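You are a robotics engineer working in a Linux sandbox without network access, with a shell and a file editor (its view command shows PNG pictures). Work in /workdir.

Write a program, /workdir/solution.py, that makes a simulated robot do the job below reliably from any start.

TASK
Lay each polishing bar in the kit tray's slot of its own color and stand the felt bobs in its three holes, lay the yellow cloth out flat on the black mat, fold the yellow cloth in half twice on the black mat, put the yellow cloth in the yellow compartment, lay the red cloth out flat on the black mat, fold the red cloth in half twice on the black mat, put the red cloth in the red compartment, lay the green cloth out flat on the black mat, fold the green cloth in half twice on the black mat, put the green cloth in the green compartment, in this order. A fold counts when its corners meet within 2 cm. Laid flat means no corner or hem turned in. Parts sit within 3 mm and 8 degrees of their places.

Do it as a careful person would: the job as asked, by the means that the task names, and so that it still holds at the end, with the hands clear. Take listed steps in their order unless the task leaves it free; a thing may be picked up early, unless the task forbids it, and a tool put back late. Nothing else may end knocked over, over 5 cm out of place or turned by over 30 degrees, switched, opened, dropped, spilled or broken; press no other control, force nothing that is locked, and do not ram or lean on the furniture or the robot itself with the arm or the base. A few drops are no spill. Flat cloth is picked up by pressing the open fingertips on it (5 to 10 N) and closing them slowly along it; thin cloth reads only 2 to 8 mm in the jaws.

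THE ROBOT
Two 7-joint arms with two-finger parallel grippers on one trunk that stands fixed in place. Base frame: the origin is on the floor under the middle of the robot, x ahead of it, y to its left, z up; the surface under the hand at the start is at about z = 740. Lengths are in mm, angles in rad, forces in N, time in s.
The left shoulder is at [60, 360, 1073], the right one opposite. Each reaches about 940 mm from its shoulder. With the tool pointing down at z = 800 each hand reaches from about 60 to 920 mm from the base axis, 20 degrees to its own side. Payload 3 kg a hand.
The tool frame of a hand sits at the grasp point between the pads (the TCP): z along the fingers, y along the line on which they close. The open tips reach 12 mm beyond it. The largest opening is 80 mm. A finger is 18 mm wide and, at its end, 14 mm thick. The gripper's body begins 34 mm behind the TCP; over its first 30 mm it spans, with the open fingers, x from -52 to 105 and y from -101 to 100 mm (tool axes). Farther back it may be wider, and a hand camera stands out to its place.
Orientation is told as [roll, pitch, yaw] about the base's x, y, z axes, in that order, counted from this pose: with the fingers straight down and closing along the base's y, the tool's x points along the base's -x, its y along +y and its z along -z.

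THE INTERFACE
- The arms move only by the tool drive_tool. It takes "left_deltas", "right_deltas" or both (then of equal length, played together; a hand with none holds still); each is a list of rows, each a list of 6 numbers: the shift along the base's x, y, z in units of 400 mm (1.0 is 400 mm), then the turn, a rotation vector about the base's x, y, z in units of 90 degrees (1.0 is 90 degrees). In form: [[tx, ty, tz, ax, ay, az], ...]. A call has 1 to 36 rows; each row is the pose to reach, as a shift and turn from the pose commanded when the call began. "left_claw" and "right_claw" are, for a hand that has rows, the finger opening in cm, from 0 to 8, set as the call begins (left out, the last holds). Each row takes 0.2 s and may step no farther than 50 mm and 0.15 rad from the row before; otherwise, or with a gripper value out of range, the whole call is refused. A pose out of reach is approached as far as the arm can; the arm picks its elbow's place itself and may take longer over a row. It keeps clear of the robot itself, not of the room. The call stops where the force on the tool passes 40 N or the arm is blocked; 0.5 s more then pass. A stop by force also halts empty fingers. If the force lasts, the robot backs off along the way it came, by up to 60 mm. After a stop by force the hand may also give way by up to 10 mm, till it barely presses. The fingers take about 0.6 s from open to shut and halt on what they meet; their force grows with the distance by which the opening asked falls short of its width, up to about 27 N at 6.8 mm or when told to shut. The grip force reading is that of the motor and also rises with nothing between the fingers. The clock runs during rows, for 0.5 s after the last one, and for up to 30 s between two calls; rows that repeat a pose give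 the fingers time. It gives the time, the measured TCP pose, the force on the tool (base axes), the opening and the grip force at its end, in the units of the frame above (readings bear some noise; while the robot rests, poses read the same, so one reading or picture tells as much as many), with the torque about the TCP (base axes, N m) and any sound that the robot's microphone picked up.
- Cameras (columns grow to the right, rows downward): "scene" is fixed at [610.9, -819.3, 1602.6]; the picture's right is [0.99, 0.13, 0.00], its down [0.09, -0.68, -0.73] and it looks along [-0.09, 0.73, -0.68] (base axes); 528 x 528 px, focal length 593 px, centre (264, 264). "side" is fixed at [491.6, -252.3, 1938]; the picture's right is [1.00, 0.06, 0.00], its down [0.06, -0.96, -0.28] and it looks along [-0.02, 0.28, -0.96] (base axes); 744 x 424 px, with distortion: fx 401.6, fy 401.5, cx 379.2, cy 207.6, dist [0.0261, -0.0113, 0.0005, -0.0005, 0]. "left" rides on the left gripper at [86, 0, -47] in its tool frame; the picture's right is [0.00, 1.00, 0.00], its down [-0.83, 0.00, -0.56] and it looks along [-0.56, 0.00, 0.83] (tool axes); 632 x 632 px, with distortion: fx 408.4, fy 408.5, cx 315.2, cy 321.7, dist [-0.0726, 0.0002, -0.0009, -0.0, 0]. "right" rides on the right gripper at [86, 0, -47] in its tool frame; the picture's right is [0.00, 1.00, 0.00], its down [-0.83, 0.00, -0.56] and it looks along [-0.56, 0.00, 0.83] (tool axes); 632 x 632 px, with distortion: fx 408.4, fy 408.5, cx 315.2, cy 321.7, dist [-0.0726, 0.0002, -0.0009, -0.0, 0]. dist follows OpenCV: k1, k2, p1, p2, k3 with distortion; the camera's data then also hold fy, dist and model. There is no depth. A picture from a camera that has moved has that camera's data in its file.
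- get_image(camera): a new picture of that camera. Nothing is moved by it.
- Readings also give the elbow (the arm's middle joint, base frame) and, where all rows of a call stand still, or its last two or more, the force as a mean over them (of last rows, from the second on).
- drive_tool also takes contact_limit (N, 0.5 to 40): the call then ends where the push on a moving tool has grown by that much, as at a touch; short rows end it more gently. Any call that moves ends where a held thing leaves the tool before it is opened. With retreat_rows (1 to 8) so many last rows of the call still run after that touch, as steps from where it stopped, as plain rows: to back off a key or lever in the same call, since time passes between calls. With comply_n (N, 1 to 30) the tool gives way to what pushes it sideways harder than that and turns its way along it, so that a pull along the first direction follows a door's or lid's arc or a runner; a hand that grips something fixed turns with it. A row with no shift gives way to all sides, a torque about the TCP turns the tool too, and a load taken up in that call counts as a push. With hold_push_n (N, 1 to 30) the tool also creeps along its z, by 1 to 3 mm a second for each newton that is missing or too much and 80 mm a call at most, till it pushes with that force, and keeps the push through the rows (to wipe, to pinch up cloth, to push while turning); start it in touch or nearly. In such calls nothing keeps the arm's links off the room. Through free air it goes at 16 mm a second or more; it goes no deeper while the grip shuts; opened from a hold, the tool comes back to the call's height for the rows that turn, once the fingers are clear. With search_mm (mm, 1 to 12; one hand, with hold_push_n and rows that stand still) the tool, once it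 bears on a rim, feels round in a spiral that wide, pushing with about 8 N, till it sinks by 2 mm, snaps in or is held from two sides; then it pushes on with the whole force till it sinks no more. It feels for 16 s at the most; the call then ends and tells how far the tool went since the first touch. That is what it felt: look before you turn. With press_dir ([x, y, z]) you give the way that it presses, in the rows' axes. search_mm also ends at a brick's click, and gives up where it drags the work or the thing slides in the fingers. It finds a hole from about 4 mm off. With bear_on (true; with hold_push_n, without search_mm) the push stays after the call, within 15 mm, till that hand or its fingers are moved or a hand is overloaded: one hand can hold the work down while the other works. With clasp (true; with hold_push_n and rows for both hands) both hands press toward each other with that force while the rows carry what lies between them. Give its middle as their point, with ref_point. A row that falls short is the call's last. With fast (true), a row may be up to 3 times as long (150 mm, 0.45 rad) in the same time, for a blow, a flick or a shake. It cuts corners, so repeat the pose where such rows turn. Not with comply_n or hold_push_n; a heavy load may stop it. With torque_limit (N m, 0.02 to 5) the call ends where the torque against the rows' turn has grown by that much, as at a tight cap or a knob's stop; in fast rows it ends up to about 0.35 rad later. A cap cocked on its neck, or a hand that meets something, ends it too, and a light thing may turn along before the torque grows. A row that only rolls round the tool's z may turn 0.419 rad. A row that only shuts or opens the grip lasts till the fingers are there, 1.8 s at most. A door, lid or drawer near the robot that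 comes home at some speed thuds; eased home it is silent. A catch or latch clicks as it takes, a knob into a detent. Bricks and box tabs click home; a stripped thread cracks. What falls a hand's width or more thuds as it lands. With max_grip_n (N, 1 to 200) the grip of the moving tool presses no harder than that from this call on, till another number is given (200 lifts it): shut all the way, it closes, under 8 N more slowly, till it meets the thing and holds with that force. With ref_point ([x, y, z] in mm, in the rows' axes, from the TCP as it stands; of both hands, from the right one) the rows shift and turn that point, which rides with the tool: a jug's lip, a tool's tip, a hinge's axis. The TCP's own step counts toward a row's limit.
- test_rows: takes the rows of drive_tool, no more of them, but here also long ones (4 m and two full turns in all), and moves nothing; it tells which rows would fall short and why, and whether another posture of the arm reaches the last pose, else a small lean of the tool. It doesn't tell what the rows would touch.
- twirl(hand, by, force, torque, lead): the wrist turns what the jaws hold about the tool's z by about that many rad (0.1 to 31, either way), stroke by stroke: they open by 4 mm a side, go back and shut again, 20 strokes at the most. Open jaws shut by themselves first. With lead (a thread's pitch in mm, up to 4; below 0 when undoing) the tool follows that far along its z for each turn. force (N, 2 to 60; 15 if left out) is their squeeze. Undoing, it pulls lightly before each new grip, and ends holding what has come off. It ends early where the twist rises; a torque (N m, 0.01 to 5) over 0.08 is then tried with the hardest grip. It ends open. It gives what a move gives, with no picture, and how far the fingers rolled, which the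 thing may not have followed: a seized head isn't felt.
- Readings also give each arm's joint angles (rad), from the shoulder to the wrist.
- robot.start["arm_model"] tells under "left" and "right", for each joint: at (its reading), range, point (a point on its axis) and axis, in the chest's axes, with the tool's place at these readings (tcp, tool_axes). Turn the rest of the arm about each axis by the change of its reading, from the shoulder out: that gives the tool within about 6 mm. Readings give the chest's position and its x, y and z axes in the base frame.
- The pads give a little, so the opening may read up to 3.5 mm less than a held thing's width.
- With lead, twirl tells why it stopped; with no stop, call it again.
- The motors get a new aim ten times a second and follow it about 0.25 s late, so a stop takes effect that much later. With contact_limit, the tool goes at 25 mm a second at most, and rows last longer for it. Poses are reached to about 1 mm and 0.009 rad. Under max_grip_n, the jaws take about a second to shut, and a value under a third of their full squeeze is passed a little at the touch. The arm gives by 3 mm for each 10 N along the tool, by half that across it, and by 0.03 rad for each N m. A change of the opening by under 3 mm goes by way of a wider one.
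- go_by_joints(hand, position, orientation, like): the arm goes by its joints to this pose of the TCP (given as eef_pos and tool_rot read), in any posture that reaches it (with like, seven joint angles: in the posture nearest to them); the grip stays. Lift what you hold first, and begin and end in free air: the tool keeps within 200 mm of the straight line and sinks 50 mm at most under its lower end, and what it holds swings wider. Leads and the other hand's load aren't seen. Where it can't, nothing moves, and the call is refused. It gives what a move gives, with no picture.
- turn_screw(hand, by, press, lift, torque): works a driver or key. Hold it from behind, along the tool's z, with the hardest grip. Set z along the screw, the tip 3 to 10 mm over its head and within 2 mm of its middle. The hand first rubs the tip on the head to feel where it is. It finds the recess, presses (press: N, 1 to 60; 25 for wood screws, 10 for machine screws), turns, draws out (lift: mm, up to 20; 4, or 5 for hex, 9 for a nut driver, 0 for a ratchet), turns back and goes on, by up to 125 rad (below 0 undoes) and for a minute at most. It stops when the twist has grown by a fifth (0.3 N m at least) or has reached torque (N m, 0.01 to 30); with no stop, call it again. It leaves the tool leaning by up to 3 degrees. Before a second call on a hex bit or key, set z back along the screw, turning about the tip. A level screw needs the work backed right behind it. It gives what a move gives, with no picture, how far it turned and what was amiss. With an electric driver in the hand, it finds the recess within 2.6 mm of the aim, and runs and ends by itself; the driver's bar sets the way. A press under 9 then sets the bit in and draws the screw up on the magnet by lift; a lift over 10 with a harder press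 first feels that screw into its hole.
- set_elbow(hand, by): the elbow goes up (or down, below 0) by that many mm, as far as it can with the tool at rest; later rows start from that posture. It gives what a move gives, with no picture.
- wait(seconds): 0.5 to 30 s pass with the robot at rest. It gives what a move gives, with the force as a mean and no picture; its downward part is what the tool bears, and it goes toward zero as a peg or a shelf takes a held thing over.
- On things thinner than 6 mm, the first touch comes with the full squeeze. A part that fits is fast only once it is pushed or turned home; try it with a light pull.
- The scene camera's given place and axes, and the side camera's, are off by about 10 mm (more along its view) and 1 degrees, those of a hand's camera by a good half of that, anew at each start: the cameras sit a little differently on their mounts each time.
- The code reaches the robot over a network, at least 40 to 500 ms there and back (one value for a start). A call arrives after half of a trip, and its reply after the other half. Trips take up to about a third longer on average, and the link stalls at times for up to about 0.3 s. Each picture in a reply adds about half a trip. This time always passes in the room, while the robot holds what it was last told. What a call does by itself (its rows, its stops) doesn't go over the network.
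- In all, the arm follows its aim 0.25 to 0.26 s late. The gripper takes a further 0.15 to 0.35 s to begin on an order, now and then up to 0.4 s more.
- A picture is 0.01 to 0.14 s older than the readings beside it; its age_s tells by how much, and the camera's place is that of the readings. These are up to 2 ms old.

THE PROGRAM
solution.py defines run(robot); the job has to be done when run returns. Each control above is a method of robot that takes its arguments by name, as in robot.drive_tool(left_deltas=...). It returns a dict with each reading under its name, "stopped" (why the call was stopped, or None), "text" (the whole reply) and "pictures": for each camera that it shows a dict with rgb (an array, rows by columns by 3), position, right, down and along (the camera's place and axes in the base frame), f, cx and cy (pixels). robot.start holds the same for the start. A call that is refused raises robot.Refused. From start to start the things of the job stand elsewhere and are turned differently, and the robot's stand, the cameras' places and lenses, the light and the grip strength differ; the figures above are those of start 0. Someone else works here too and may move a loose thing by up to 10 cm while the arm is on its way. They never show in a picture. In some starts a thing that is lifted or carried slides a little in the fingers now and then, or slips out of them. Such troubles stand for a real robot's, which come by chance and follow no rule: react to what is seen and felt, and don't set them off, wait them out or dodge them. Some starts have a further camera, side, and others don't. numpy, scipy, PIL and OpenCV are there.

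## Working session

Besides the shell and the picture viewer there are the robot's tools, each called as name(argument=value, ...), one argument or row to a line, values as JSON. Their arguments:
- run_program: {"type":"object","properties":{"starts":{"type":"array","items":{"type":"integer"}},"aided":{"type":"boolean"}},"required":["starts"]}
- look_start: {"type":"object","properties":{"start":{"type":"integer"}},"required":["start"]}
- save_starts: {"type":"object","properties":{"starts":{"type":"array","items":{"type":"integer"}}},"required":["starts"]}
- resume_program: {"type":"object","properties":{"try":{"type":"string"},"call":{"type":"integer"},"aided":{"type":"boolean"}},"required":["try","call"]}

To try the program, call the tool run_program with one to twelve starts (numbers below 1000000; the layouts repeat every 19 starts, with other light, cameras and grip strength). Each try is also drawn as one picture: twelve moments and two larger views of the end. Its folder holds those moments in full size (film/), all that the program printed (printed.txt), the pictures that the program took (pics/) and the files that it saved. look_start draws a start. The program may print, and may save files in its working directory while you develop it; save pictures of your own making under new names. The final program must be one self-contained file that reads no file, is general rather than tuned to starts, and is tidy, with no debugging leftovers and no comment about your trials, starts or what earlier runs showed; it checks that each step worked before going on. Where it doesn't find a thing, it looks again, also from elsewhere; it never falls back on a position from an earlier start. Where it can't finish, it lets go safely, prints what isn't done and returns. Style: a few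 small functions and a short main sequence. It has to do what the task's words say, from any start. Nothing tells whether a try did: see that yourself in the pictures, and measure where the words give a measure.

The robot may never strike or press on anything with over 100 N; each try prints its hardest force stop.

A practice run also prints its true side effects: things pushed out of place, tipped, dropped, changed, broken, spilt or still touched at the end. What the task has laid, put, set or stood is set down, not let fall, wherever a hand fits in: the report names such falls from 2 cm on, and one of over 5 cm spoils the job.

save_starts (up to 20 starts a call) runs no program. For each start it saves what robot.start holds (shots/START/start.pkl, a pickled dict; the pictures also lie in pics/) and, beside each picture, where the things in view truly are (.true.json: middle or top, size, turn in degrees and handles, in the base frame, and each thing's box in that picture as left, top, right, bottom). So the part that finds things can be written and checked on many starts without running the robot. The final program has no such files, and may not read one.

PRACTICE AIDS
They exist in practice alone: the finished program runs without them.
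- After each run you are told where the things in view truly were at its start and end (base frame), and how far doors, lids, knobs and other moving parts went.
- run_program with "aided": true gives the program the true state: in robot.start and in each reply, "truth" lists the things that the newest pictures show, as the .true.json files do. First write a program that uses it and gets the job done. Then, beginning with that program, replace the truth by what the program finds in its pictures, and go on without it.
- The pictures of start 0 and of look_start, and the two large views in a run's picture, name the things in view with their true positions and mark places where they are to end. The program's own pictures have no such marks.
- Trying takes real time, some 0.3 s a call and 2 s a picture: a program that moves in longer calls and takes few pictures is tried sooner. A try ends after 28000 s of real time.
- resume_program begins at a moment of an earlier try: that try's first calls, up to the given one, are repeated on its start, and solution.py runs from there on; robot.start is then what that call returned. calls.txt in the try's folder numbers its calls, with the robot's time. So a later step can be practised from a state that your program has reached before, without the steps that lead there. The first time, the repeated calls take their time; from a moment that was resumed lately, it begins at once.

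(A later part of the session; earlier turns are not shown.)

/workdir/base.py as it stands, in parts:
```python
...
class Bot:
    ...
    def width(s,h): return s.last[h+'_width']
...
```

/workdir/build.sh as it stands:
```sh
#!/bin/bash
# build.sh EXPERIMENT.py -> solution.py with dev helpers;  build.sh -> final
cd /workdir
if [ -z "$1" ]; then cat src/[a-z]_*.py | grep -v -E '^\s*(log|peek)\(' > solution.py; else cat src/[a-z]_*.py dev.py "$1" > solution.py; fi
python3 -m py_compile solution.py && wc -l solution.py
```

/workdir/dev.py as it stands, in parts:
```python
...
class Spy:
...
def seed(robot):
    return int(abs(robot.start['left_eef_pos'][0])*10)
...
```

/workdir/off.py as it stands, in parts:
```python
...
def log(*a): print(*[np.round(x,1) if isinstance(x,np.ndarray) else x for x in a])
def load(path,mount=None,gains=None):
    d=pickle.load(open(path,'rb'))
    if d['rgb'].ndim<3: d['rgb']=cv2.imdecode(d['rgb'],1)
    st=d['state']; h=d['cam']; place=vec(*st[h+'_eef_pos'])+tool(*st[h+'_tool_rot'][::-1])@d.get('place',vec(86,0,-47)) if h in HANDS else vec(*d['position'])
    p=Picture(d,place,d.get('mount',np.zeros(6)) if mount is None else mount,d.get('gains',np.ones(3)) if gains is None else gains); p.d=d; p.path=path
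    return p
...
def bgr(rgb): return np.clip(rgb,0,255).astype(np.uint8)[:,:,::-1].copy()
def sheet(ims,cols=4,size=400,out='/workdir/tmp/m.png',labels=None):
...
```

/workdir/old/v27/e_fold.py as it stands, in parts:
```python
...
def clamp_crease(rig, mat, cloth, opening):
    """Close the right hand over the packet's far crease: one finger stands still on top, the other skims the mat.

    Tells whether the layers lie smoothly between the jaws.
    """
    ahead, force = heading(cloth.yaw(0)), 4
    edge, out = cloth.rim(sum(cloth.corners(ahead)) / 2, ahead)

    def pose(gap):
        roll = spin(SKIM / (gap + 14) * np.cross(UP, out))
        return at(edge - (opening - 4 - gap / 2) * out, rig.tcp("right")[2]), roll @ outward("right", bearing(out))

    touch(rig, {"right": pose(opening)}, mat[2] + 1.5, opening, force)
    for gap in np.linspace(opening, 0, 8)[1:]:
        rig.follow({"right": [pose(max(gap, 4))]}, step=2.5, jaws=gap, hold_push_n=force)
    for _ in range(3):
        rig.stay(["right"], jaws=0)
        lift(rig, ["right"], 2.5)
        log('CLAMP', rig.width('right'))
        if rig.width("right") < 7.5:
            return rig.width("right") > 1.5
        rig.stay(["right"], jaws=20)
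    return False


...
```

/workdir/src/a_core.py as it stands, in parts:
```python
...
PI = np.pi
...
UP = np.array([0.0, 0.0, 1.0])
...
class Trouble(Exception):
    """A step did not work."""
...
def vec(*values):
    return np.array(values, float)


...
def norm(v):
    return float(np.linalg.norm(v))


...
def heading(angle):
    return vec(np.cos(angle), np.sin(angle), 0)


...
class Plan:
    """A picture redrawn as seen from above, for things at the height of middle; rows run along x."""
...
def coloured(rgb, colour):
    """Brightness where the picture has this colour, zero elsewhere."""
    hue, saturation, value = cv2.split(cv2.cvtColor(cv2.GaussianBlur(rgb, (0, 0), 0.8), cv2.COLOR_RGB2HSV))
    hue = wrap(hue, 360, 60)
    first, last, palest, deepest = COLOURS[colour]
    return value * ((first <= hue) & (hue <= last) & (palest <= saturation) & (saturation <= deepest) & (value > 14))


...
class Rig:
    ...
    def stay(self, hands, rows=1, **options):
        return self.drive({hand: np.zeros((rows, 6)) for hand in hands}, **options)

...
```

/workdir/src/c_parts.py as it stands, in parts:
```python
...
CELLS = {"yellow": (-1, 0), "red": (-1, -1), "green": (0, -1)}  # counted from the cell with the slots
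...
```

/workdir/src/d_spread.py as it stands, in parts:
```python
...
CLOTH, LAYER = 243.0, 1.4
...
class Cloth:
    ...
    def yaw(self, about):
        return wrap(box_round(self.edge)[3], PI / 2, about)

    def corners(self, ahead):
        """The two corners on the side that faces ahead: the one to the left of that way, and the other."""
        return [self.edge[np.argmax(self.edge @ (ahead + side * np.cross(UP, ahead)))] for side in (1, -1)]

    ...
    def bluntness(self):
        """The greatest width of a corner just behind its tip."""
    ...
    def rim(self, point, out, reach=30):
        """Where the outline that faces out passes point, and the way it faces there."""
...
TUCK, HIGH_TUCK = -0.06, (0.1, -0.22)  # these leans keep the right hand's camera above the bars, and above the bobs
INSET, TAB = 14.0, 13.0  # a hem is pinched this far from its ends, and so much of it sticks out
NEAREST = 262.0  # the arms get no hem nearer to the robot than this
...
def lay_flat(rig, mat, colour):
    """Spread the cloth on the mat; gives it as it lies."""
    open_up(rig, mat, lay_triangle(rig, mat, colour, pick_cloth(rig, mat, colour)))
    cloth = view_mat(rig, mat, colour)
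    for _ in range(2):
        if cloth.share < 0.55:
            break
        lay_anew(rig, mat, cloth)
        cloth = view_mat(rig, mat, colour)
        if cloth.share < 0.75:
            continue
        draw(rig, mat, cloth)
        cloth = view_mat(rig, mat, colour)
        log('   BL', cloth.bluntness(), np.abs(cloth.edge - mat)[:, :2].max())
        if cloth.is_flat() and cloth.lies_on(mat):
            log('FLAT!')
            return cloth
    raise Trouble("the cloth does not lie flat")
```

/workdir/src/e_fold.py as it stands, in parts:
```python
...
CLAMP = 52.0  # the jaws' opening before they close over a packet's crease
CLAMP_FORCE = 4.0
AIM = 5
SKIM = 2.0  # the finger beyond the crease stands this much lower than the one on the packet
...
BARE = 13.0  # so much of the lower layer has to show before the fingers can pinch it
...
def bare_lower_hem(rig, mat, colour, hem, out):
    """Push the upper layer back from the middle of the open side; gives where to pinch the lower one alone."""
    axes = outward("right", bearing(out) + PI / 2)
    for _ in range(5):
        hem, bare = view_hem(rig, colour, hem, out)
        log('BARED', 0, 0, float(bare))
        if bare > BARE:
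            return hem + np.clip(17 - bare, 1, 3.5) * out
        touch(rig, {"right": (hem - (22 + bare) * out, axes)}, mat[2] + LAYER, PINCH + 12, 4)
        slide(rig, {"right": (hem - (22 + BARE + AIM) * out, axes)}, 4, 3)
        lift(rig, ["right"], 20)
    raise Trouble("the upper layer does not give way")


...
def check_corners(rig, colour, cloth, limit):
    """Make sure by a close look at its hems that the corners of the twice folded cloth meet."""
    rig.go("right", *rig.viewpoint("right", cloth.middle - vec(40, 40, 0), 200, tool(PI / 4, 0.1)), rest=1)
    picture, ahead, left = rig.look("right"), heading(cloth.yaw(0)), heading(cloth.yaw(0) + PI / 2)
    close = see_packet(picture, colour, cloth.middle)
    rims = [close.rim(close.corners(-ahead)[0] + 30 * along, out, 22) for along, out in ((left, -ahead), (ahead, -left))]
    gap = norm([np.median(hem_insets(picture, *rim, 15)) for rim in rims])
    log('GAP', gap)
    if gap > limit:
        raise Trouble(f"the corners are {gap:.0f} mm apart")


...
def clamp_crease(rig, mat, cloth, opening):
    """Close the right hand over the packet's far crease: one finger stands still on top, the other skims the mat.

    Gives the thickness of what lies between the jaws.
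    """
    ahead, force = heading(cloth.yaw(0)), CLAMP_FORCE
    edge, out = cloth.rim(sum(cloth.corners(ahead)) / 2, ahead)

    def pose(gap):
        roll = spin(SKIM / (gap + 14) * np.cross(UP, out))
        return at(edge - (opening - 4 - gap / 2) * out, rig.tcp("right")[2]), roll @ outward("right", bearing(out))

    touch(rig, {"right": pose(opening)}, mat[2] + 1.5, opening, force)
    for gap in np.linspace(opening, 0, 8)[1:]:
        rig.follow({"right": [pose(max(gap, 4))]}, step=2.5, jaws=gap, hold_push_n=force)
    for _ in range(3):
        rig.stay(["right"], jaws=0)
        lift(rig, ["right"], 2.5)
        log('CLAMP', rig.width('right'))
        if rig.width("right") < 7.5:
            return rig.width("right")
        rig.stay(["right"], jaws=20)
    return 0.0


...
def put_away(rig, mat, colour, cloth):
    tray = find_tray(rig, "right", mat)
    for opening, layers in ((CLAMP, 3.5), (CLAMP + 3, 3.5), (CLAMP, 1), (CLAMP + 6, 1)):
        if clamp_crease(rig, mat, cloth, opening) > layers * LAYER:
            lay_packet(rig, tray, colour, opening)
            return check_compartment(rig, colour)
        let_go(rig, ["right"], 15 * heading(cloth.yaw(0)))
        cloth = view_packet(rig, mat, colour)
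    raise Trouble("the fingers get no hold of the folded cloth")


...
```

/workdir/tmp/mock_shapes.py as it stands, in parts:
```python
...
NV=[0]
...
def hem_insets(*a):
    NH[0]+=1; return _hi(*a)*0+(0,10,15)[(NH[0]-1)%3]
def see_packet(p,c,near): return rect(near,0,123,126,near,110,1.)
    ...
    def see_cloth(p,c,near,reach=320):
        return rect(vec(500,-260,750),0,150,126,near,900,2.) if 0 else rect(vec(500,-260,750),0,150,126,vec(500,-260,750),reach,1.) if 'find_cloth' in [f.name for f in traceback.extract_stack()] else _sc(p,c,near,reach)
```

```bash
cd /workdir && cat off.py | head -40; cat tmp/pv.py; python3 - <<'E'
import glob,re,sys
out=[]
for f in sorted(glob.glob('runs/028_start*/log.txt')):
    L=open(f).read().split('\n'); o=''; v=''; first=False
    for l in L:
        if l.startswith('VARIANT'): v=' '.join(l.split()[3:5])+' '+l.split()[1][0]; first=True; o=''
        if first and 'clamp_crease' in l and ' T[' in l:
            p=eval(re.search(r' r(\[[^\]]*\])',l)[1]); F=eval(re.search(r' F(\[[^\]]*\])',l)[1]); T=eval(re.search(r' T(\[[^\]]*\])',l)[1])
            o+=' %.1f/%d/%+03d%s'%(p[2]-750,F[2],T[0],'!' if 'stopped' in l else '')
        if first and l.startswith('CLAMP'): out.append((v,float(l.split()[1]),f[14:-8],o)); first=False
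for r in sorted(out): print(*r)
E
```

```text
"""offline helpers"""
import glob, pickle, os
exec(''.join(open(f).read() for f in sorted(glob.glob('/workdir/src/[a-y]_*.py'))),globals())
def log(*a): print(*[np.round(x,1) if isinstance(x,np.ndarray) else x for x in a])
def load(path,mount=None,gains=None):
    d=pickle.load(open(path,'rb'))
    if d['rgb'].ndim<3: d['rgb']=cv2.imdecode(d['rgb'],1)
    st=d['state']; h=d['cam']; place=vec(*st[h+'_eef_pos'])+tool(*st[h+'_tool_rot'][::-1])@d.get('place',vec(86,0,-47)) if h in HANDS else vec(*d['position'])
    p=Picture(d,place,d.get('mount',np.zeros(6)) if mount is None else mount,d.get('gains',np.ones(3)) if gains is None else gains); p.d=d; p.path=path
    return p
def pics(run,who=None):
    out=[]
    for f in sorted(glob.glob(f'/workdir/runs/{run}/s[0-9]*.pkl')):
        d=pickle.load(open(f,'rb'))
        if who is None or who in d.get('who',''): out.append(load(f))
    return out
def bgr(rgb): return np.clip(rgb,0,255).astype(np.uint8)[:,:,::-1].copy()
def sheet(ims,cols=4,size=400,out='/workdir/tmp/m.png',labels=None):
    o=[]
    for i,im in enumerate(ims):
        h,w=im.shape[:2]; s=size/max(h,w); im=cv2.resize(im,(int(w*s),int(h*s)),interpolation=cv2.INTER_AREA if s<1 else cv2.INTER_CUBIC)
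        c=np.zeros((size,size,3),np.uint8); c[:im.shape[0],:im.shape[1]]=im
        if labels: cv2.putText(c,str(labels[i]),(3,14),0,.5,(255,0,255),1)
        o.append(c)
    while len(o)%cols: o.append(o[0]*0)
    cv2.imwrite(out,np.vstack([np.hstack(o[i:i+cols]) for i in range(0,len(o),cols)]))

def hsv(rgb):
    hue, saturation, value = cv2.split(cv2.cvtColor(cv2.GaussianBlur(rgb, (0, 0), 0.8), cv2.COLOR_RGB2HSV))
    return np.where(hue > 240, hue - 360, hue), saturation, value
# close views of packets (mat / tray) with verdicts
from off import *
import sys,re
ims=[];lab=[]
def nm(im): return np.clip(im*(235/np.percentile(im,99)),0,255).astype(np.uint8)
for f in sorted(glob.glob(f'runs/{sys.argv[1]}_start*/log.txt'),key=lambda f:int(re.search(r'start(\d+)',f)[1])):
    L=open(f).read().split('\n'); d=f[:-8]; s=re.search(r'start(\d+)',f)[1]
    for i,l in enumerate(L):
        m=re.match(r'  pic (\d+) \w+ (.*)',l)
        if not m: continue
        n=int(m[1]); w=L[i+1].split()
        t='P' if m[2].endswith('view_packet/view_mat') and w[0]=='CLOTH' else 'S' if m[2].endswith('check_compartment') and w[0]=='STOWED' and 'put_away' in m[2] else ''
        if not t or t not in sys.argv[2]: continue
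        mid=vec(*eval(w[2])); nx=L[i+1:i+8]; g=[x.split()[1] for x in nx if x.startswith('GAP')]; bad=any(x.startswith('TROUBLE') for x in nx[:6])
        if 'b' in sys.argv[2] and not bad or 'g' in sys.argv[2] and bad: continue
        for k in ((0,1) if '2' in sys.argv[2] else (1,)):
            p=load(f'{d}/s{n+k*bool(g):03d}.pkl'); ims.append(nm(bgr(Plan(p,mid+2*UP,84,.4).rgb)[::-1,::-1].copy())); lab.append(f'{t} {s}:{n} G{g and g[0]} {"BAD"*bad}')
sheet(ims,int(sys.argv[3]),int(sys.argv[4]),labels=lab)
2.00 5.50 r 4.7 8  6.7/5/-09 6.8/5/-16 6.6/6/-11 6.5/4/-05 7.0/4/-03 7.1/4/-12 7.1/5/+03 7.0/8/+10
2.00 5.50 r 6.3 17  6.5/4/-14 6.7/5/-10 6.5/7/-07 6.8/6/-07 6.8/6/-06 6.9/5/-01 7.0/6/+02 7.3/5/+08
2.00 5.50 r 7.3 12  6.6/5/-16 6.7/6/-10 6.9/7/-11 6.8/5/-03 6.8/6/-04 6.9/4/-03 6.9/6/-01 7.3/6/+09
2.00 5.50 y 2.8 3  6.7/7/-12 6.8/4/-10 6.8/4/-09 6.5/6/-17 6.7/6/-05 6.9/6/-04 7.1/6/+00 7.1/6/+05
2.00 5.50 y 6.1 7  6.8/5/-17 6.6/5/-01 6.6/3/-01 6.7/4/-01 7.0/5/-04 6.8/6/-02 7.1/5/+00 7.2/7/+09
2.00 5.50 y 7.6 16  6.7/6/+01 6.8/7/-15 6.6/5/-06 6.8/4/-02 6.7/6/-03 6.9/4/-01 7.1/7/-04 7.3/6/+12
2.00 5.50 y 7.7 3  6.5/7/-24 6.8/6/-11 6.3/6/-05 6.8/5/-03 6.8/5/-03 7.0/5/+01 6.9/5/+02 7.0/4/+08
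2.00 5.50 y 7.9 1  6.5/7/-11 6.7/5/-11 6.7/5/-09 6.7/4/-04 6.8/6/-04 6.8/4/-01 7.1/7/+08 7.1/4/+10
2.00 5.50 y 8.4 6  6.6/6/-12 6.9/5/-10 6.5/6/-08 6.7/4/-04 6.7/5/-09 6.8/6/-02 7.0/5/+07 7.5/5/+05
2.60 4 r 2.7 12  6.8/4/+07 6.5/7/+25 7.2/6/+19 7.0/3/+11 7.4/4/+08 7.2/14/+04 7.1/4/+01 7.2/3/+06
2.60 4 r 3.1 2  6.6/5/+01 6.8/4/+12 6.9/4/+14 7.1/4/+07 7.4/7/+36 7.0/4/-03 7.3/4/+05 7.5/5/+06
2.60 4 r 3.3 8  6.8/5/+07 6.8/3/+12 7.0/4/+10 7.2/5/+11 7.3/4/+08 7.1/3/-04 7.1/4/+09 7.5/4/+13
2.60 4 r 3.4 17  6.9/5/+12 7.0/3/+08 7.1/6/+17 7.1/6/+14 7.2/5/+07 7.0/5/+08 7.4/4/+10 7.3/4/+06
2.60 4 r 5.9 0  6.6/4/-01 6.7/4/+06 6.8/4/+12 6.9/3/+09 6.9/4/+07 7.5/6/+09 7.3/5/+06 7.5/3/+08
2.60 4 y 2.7 6  6.7/4/+04 6.8/4/+01 7.3/5/+12 7.2/6/+08 7.1/6/+15 7.1/5/+06 7.3/3/+08 7.2/4/+07
2.60 4 y 2.9 10  6.7/6/+02 6.8/5/+12 7.1/6/+14 7.1/5/+07 6.9/6/+06 7.1/4/+07 7.5/5/+09 7.5/3/+02
2.60 4 y 3.0 1  6.7/7/+15 6.9/4/+13 6.8/2/+09 7.0/6/+13 6.9/4/+12 7.4/5/+04 7.3/4/+03 7.5/5/+08
2.60 4 y 3.1 16  6.9/3/+12 6.8/2/-05 7.2/4/+09 7.0/6/+15 7.2/6/+05 7.4/6/+06 7.5/0/+00! 7.3/4/+04
2.60 5.50 r 3.6 8  7.0/6/+07 6.7/5/+11 7.0/5/+21 7.2/6/+11 7.3/6/+07 7.3/5/+11 7.7/5/+05 8.0/6/+01
2.60 5.50 r 6.3 7  6.8/4/+07 6.7/4/+05 6.9/5/+15 6.9/5/+10 7.0/7/+14 7.2/3/+10 7.4/4/+04 7.5/7/+11
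2.60 5.50 y 2.4 12  6.6/6/+02 6.9/4/+10 6.9/7/+10 7.2/5/+15 7.1/5/+11 7.4/7/+14 7.1/5/+04 7.2/5/+05
2.60 5.50 y 2.5 1  6.8/6/-01 6.8/5/+15 6.9/5/+14 6.8/6/+09 7.2/4/+03 7.2/4/+12 7.3/5/+12 7.5/5/+07
2.60 5.50 y 2.8 0  6.7/5/-02 6.7/6/+07 6.9/7/+14 7.3/6/+17 7.1/8/+11 7.2/5/+13 7.4/7/+08 7.4/6/+01
2.60 5.50 y 7.3 14  6.7/6/+06 7.0/6/+16 6.7/6/+09 7.1/7/+13 7.6/5/+13 7.0/8/+06 7.3/5/+09 7.7/5/+13
2.60 5.50 y 7.6 17  6.6/8/-04 6.9/6/+16 6.9/6/+08 6.9/6/+13 7.0/7/+15 7.2/6/+10 7.4/6/+10 7.8/6/+14
```

```bash
cd /workdir && cat > tmp/ob.py <<'E'
from off import *
import sys,re
ims=[];lab=[]
def nm(im): return np.clip(im*(235/np.percentile(im,99)),0,255).astype(np.uint8)
R=[]
for f in sorted(glob.glob(f'runs/{sys.argv[1]}_start*/log.txt'),key=lambda f:int(re.search(r'start(\d+)',f)[1])):
    L=open(f).read().split('\n'); d=f[:-8]; s=re.search(r'start(\d+)',f)[1]
    for i,l in enumerate(L):
        if l.startswith('VARIANT'): v=' '.join(l.split()[3:5])
        if l.startswith('GAP'): g=l.split()[1]
        m=re.match(r'  pic (\d+) \w+ .*fold_again/view_packet/peek',l)
        if m and v.startswith(sys.argv[2]):
            c=[x.split()[1] for x in L[i:i+40] if x.startswith('CLAMP')][:2]
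            p=load(f'{d}/s{int(m[1]):03d}.pkl'); im=nm(bgr(p.rgb[190:400,130:520])); im=cv2.resize(im,None,fx=1.3,fy=1.3,interpolation=cv2.INTER_CUBIC)
            cv2.putText(im,f'{s}:{m[1]} G{g} {c}',(3,14),0,.5,(255,0,255),1); R.append(im)
R=R[:12]
while len(R)%3: R.append(R[0]*0)
cv2.imwrite('tmp/m.png',np.vstack([np.hstack(R[i:i+3]) for i in range(0,len(R),3)]))
E
./py tmp/ob.py 028 2.0
```

```text
(no output)
```

View /workdir/tmp/m.png

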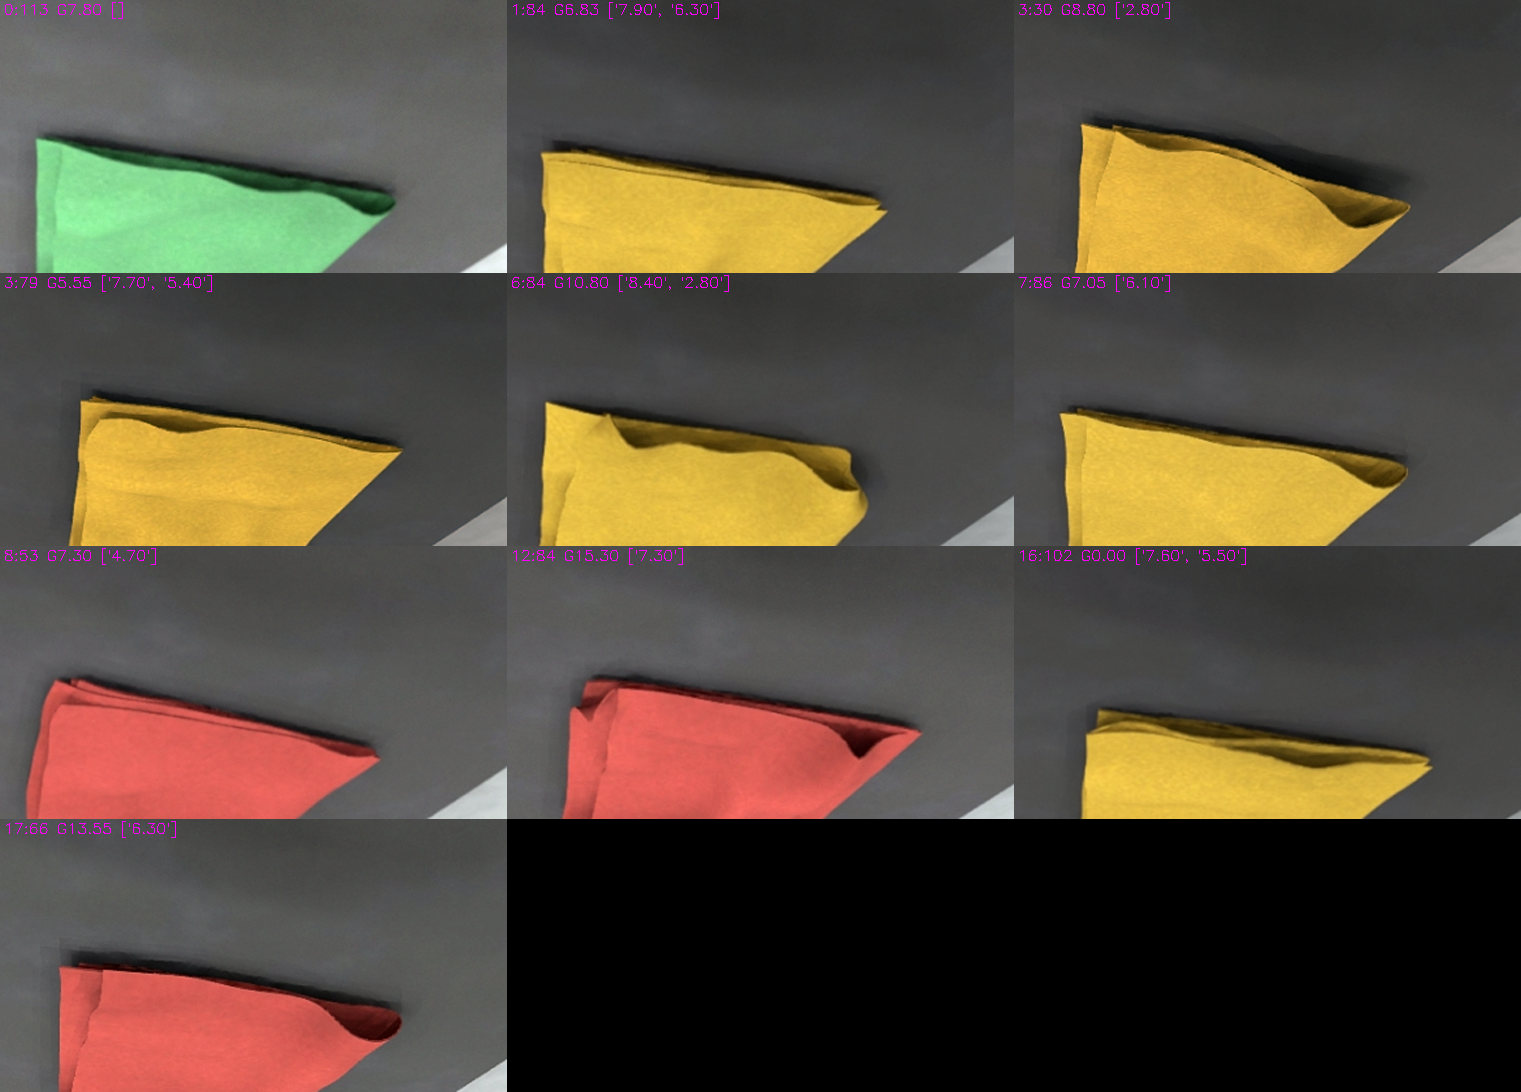

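```bash
cd /workdir && cat > tmp/cc.py <<'E'
# corner zooms of check_corners pictures with the detected hems
from off import *
import off; off.log=lambda *a:0
import sys,re
def nm(im): return np.clip(im*(235/np.percentile(im,99)),0,255).astype(np.uint8)
def cases(run):
  for f in sorted(glob.glob(f'runs/{run}_start*/log.txt'),key=lambda f:(f[5:8],int(re.search(r'start(\d+)',f)[1]))):
    L=open(f).read().split('\n'); d=f[:-8]; s=re.search(r'start(\d+)',f)[1]
    for i,l in enumerate(L):
        if l.startswith(('CLOTH','STOWED')): mid=vec(*eval(l.split()[2]))
        m=re.match(r'  pic (\d+) \w+ (.*check_corners)',l)
        if m and L[i+1].startswith('GAP') and 'next_step' not in m[2]:
            p=load(f'{d}/s{int(m[1]):03d}.pkl'); col=max(CELLS,key=lambda c:(coloured(Plan(p,mid,30,2).rgb,c)>0).sum())
            yield f'{f[6:8]}/{s}:{m[1]}',p,col,mid,float(L[i+1].split()[1]),m[2]
if __name__=='__main__':
  ims=[];lab=[]
  for name,p,col,mid,g,who in cases(sys.argv[1]):
    if not re.search(sys.argv[2],who): continue
    c=see_packet(p,col,mid); ahead,left=heading(c.yaw(0)),heading(c.yaw(0)+PI/2); k=c.corners(-ahead)[0]
    pl=Plan(p,k+22*(ahead+left),32,.25); g0=pl.rgb.max(axis=2); med=np.median(g0[g0>np.percentile(g0,40)]); im=cv2.cvtColor(np.clip((g0/med-.6)*480,0,255).astype(np.uint8),cv2.COLOR_GRAY2BGR)
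    for along,out in ((left,-ahead),(ahead,-left)):
        r,o=c.rim(k+30*along,out,22); ins=hem_insets(p,r,o,15)
        for a,b in list(zip(np.arange(-15,15,.5),ins))[::4]:
            q=(r+a*np.cross(UP,o)-b*o-pl.corner)/pl.cell; cv2.circle(im,(int(q[1]),int(q[0])),1,(0,0,255),-1)
    q=(k-pl.corner)/pl.cell; cv2.circle(im,(int(q[1]),int(q[0])),80,(0,200,0),1)
    ims.append(im[::-1,::-1].copy()); lab.append(f'{name} G{g:.0f}')
  sheet(ims,int(sys.argv[3]),int(sys.argv[4]),labels=lab)
E
./py tmp/cc.py 028 'fold_again|check_comp' 8 200
```

```text
(no output)
```

View /workdir/tmp/m.png

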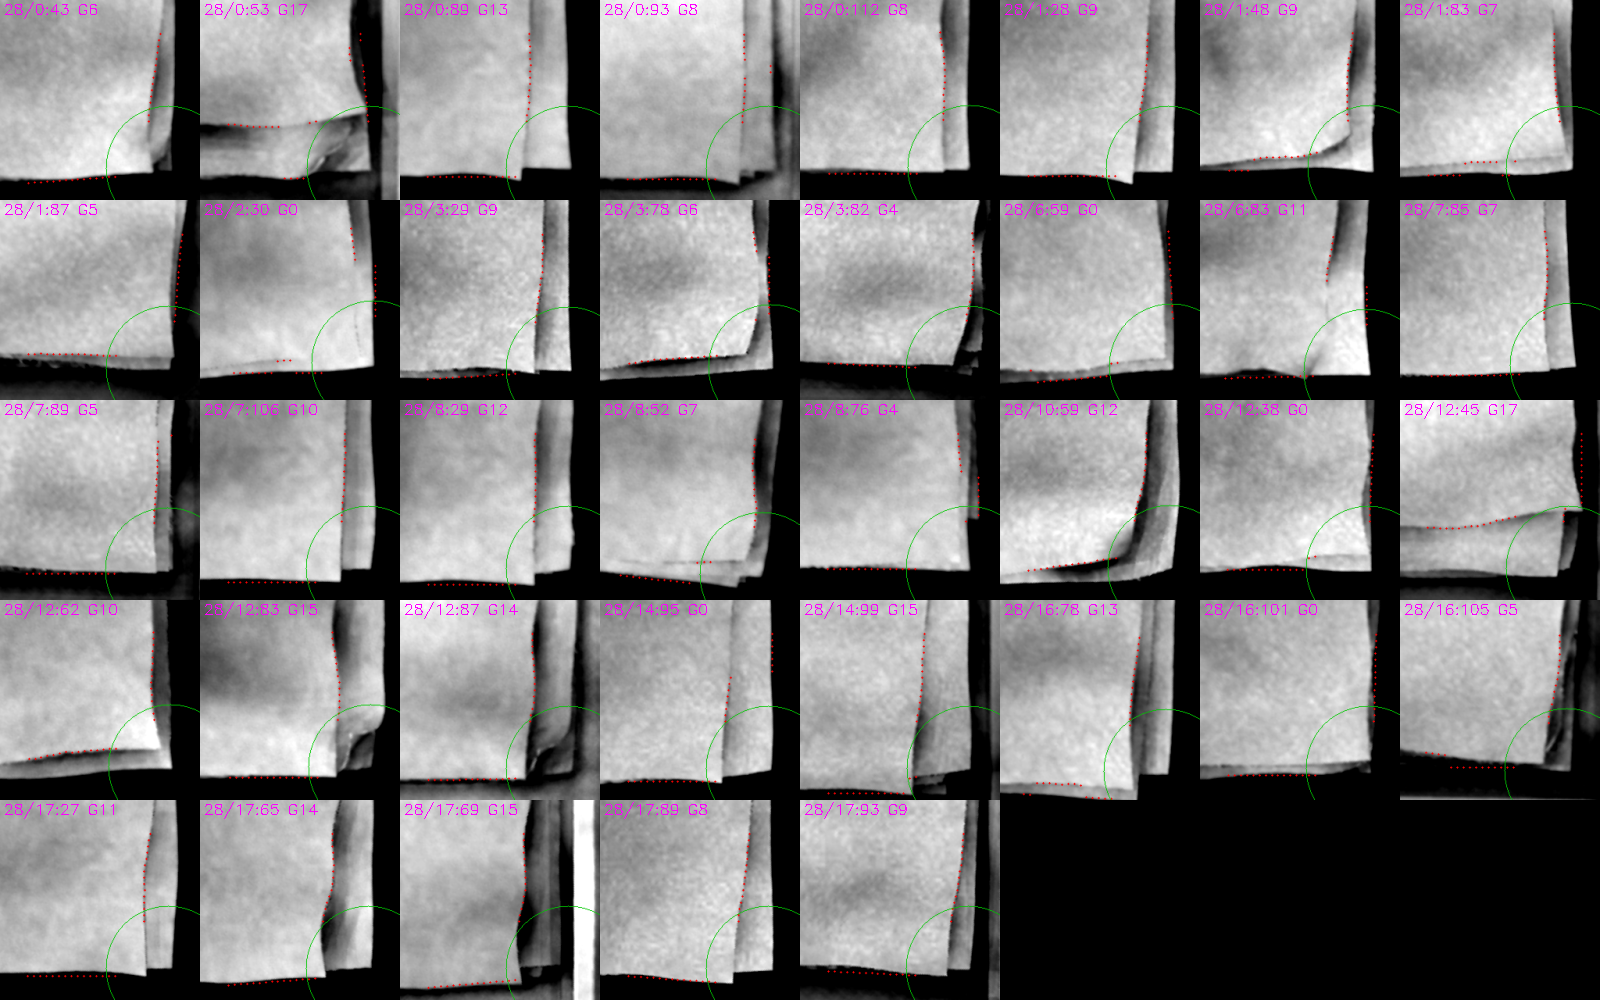

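```bash
cd /workdir && cat > tmp/ez.py <<'E'
from off import *
import off; off.log=lambda *a:0
import sys,re
def nm(im): return np.clip(im*(235/np.percentile(im,99)),0,255).astype(np.uint8)
ims=[];lab=[]
for a in sys.argv[4:]:
    s,ps,k=a.split(':'); d=f'runs/{sys.argv[1]}_start{s}'; mat=[vec(*eval(l.split()[1])) for l in open(d+'/log.txt') if l.startswith('mat ')][0]
    for n in map(int,ps.split(',')):
        p=load(f'{d}/s{n:03d}.pkl'); c=min((c for c in (see_cloth(p,col,mat+2*UP,260) for col in CELLS) if c),key=lambda c:norm(c.middle-mat))
        out=heading(c.yaw(0)+PI/4+int(k)*PI/2); q=c.edge[(c.edge@out).argmax()]
        ims.append(nm(bgr(Plan(p,q-18*out,42,.3).rgb)[::-1,::-1].copy())); lab.append(f'{s}:{n} {int((q-mat)[0])},{int((q-mat)[1])}')
sheet(ims,int(sys.argv[2]),int(sys.argv[3]),labels=lab)
E
./py tmp/ez.py 028 10 160 0:19,20,21,22,23:0 3:44,45,46,47,48:0 6:22,23,24,25,26:0 7:48,49,50,51,52:0 16:48,49,50,51,52:0 2:75,76,77,78,79:0 2:62,63,64,65,66:3 2:88,89,90,91,92:3 3:57,58,59,60,61:3 0:32,33,34,35,36:3 14:85,86,87,88,89:0 1:73,74,75,76,77:0
```

```text
(no output)
```

View /workdir/tmp/m.png

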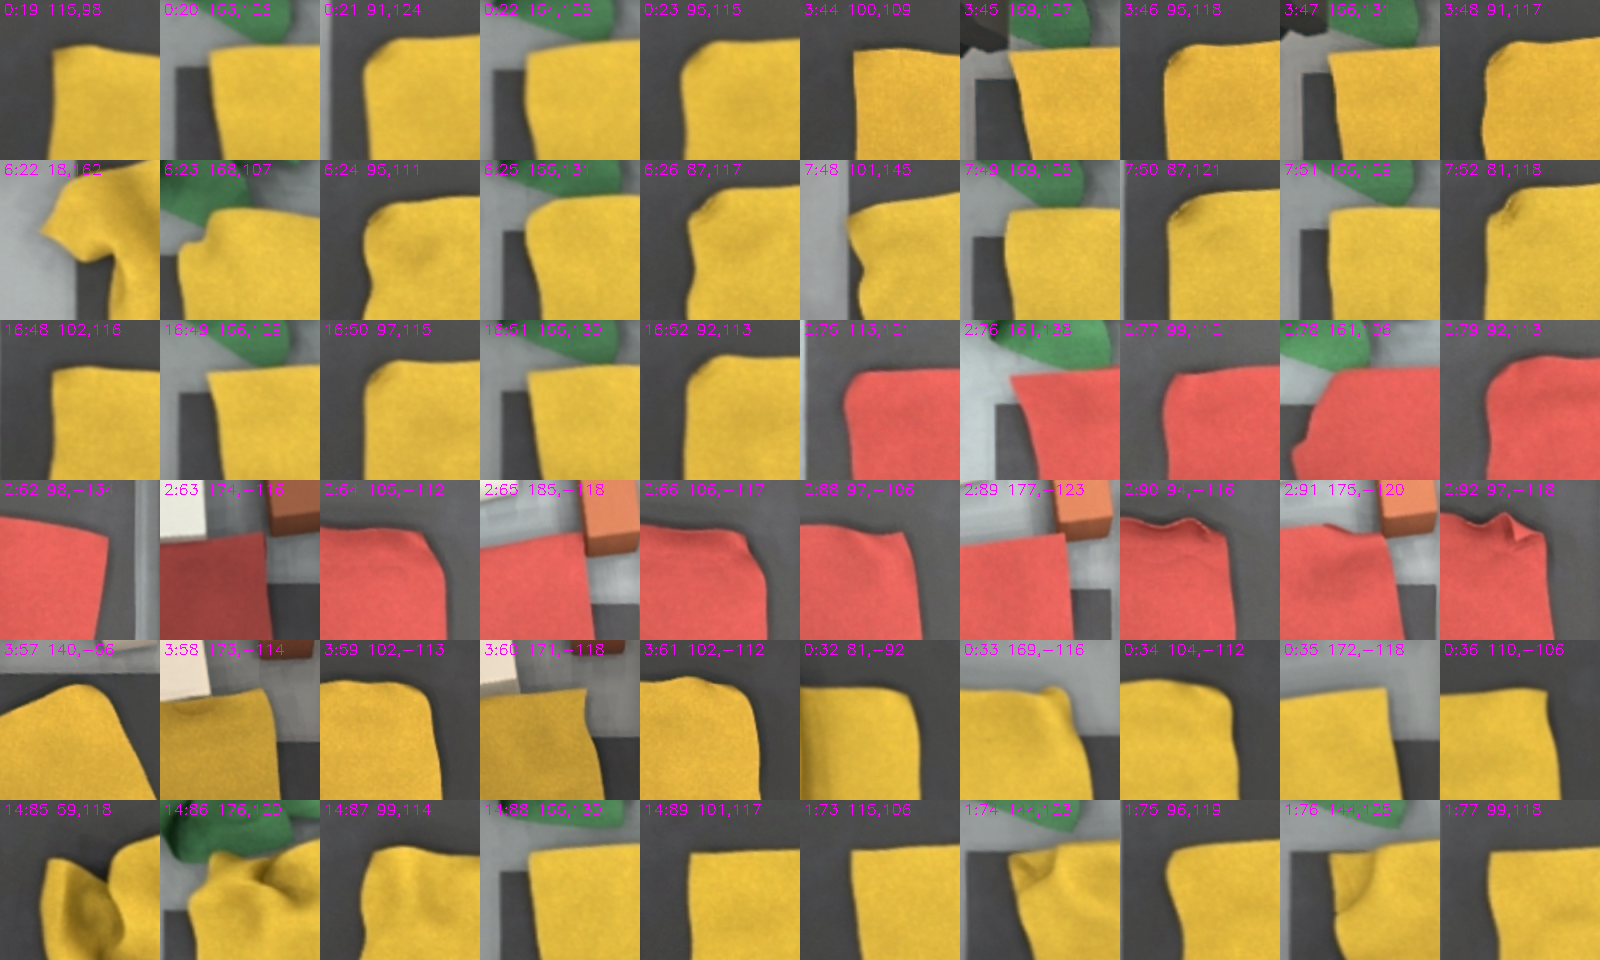

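```bash
cd /workdir && python3 - <<'E'
def sub(f,a,b):
    s=open(f).read(); assert s.count(a)==1,(f,a,s.count(a)); open(f,'w').write(s.replace(a,b))
f='src/d_spread.py'
sub(f,'INSET, TAB = 14.0, 13.0','INSET, TAB = 14.0, 10.0')
sub(f,'''            log('FLAT!')
            return cloth
''','''            log('FLAT!')
            return cloth
        if cloth.share > 0.97 and cloth.bluntness() > 20:
            raise Trouble("a corner is turned in")
''')
f='src/e_fold.py'
sub(f,'''    Gives the thickness of what lies between the jaws.''','''    Tells whether the layers lie smoothly between the jaws.''')
sub(f,'''            return rig.width("right")
        rig.stay(["right"], jaws=20)
    return 0.0
''','''            return rig.width("right") > 1.5
        rig.stay(["right"], jaws=20)
    return False
''')
sub(f,'''    for opening, layers in ((CLAMP, 3.5), (CLAMP + 3, 3.5), (CLAMP, 1), (CLAMP + 6, 1)):
        if clamp_crease(rig, mat, cloth, opening) > layers * LAYER:
''','''    for opening in (CLAMP, CLAMP + 4):
        if clamp_crease(rig, mat, cloth, opening):
''')
sub(f,'AIM = 5\n','')
sub(f,'(22 + BARE + AIM)','(22 + max(BARE + 4, bare + 7))')
sub(f,'np.median(hem_insets(picture, *rim, 15))','np.percentile(hem_insets(picture, *rim, 15), 65)')
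E
cat > exp/e19.py <<'E'
class Stop(BaseException): pass
CAP=2700; NV=[0]
def peek(rig,tag,x=None):
    global TAB,SKIM,CLAMP_FORCE
    if tag=='TRY' and x.action is pack_cloth:
        if rig.state['t']>CAP: raise Stop()
        NV[0]+=1; TAB=(10,6)[NV[0]//2%2]; SKIM,CLAMP_FORCE=((2.0,6.5),(2.0,8.5))[NV[0]%2]; log('VARIANT',x.thing,TAB,SKIM,CLAMP_FORCE)
_su=set_up
def set_up(rig):
    mat=_su(rig); log('mat',mat); return mat
_run=run
def run(robot):
    robot=Spy(robot); NV[0]=seed(robot)
    try: _run(robot)
    except Stop: log('CAP'); print('cut off')
    except Exception: log(traceback.format_exc()); print('CRASH')
E
./build.sh exp/e19.py && ./py tmp/mock.py parts 2>&1| tail -5; grep -E "TROUBLE|Trace|Error" /tmp/mock/log.txt | head
```

```text
1462 solution.py
standing bob 3: done
packing the yellow cloth: done
packing the red cloth: done
packing the green cloth: done
the kit is packed
```

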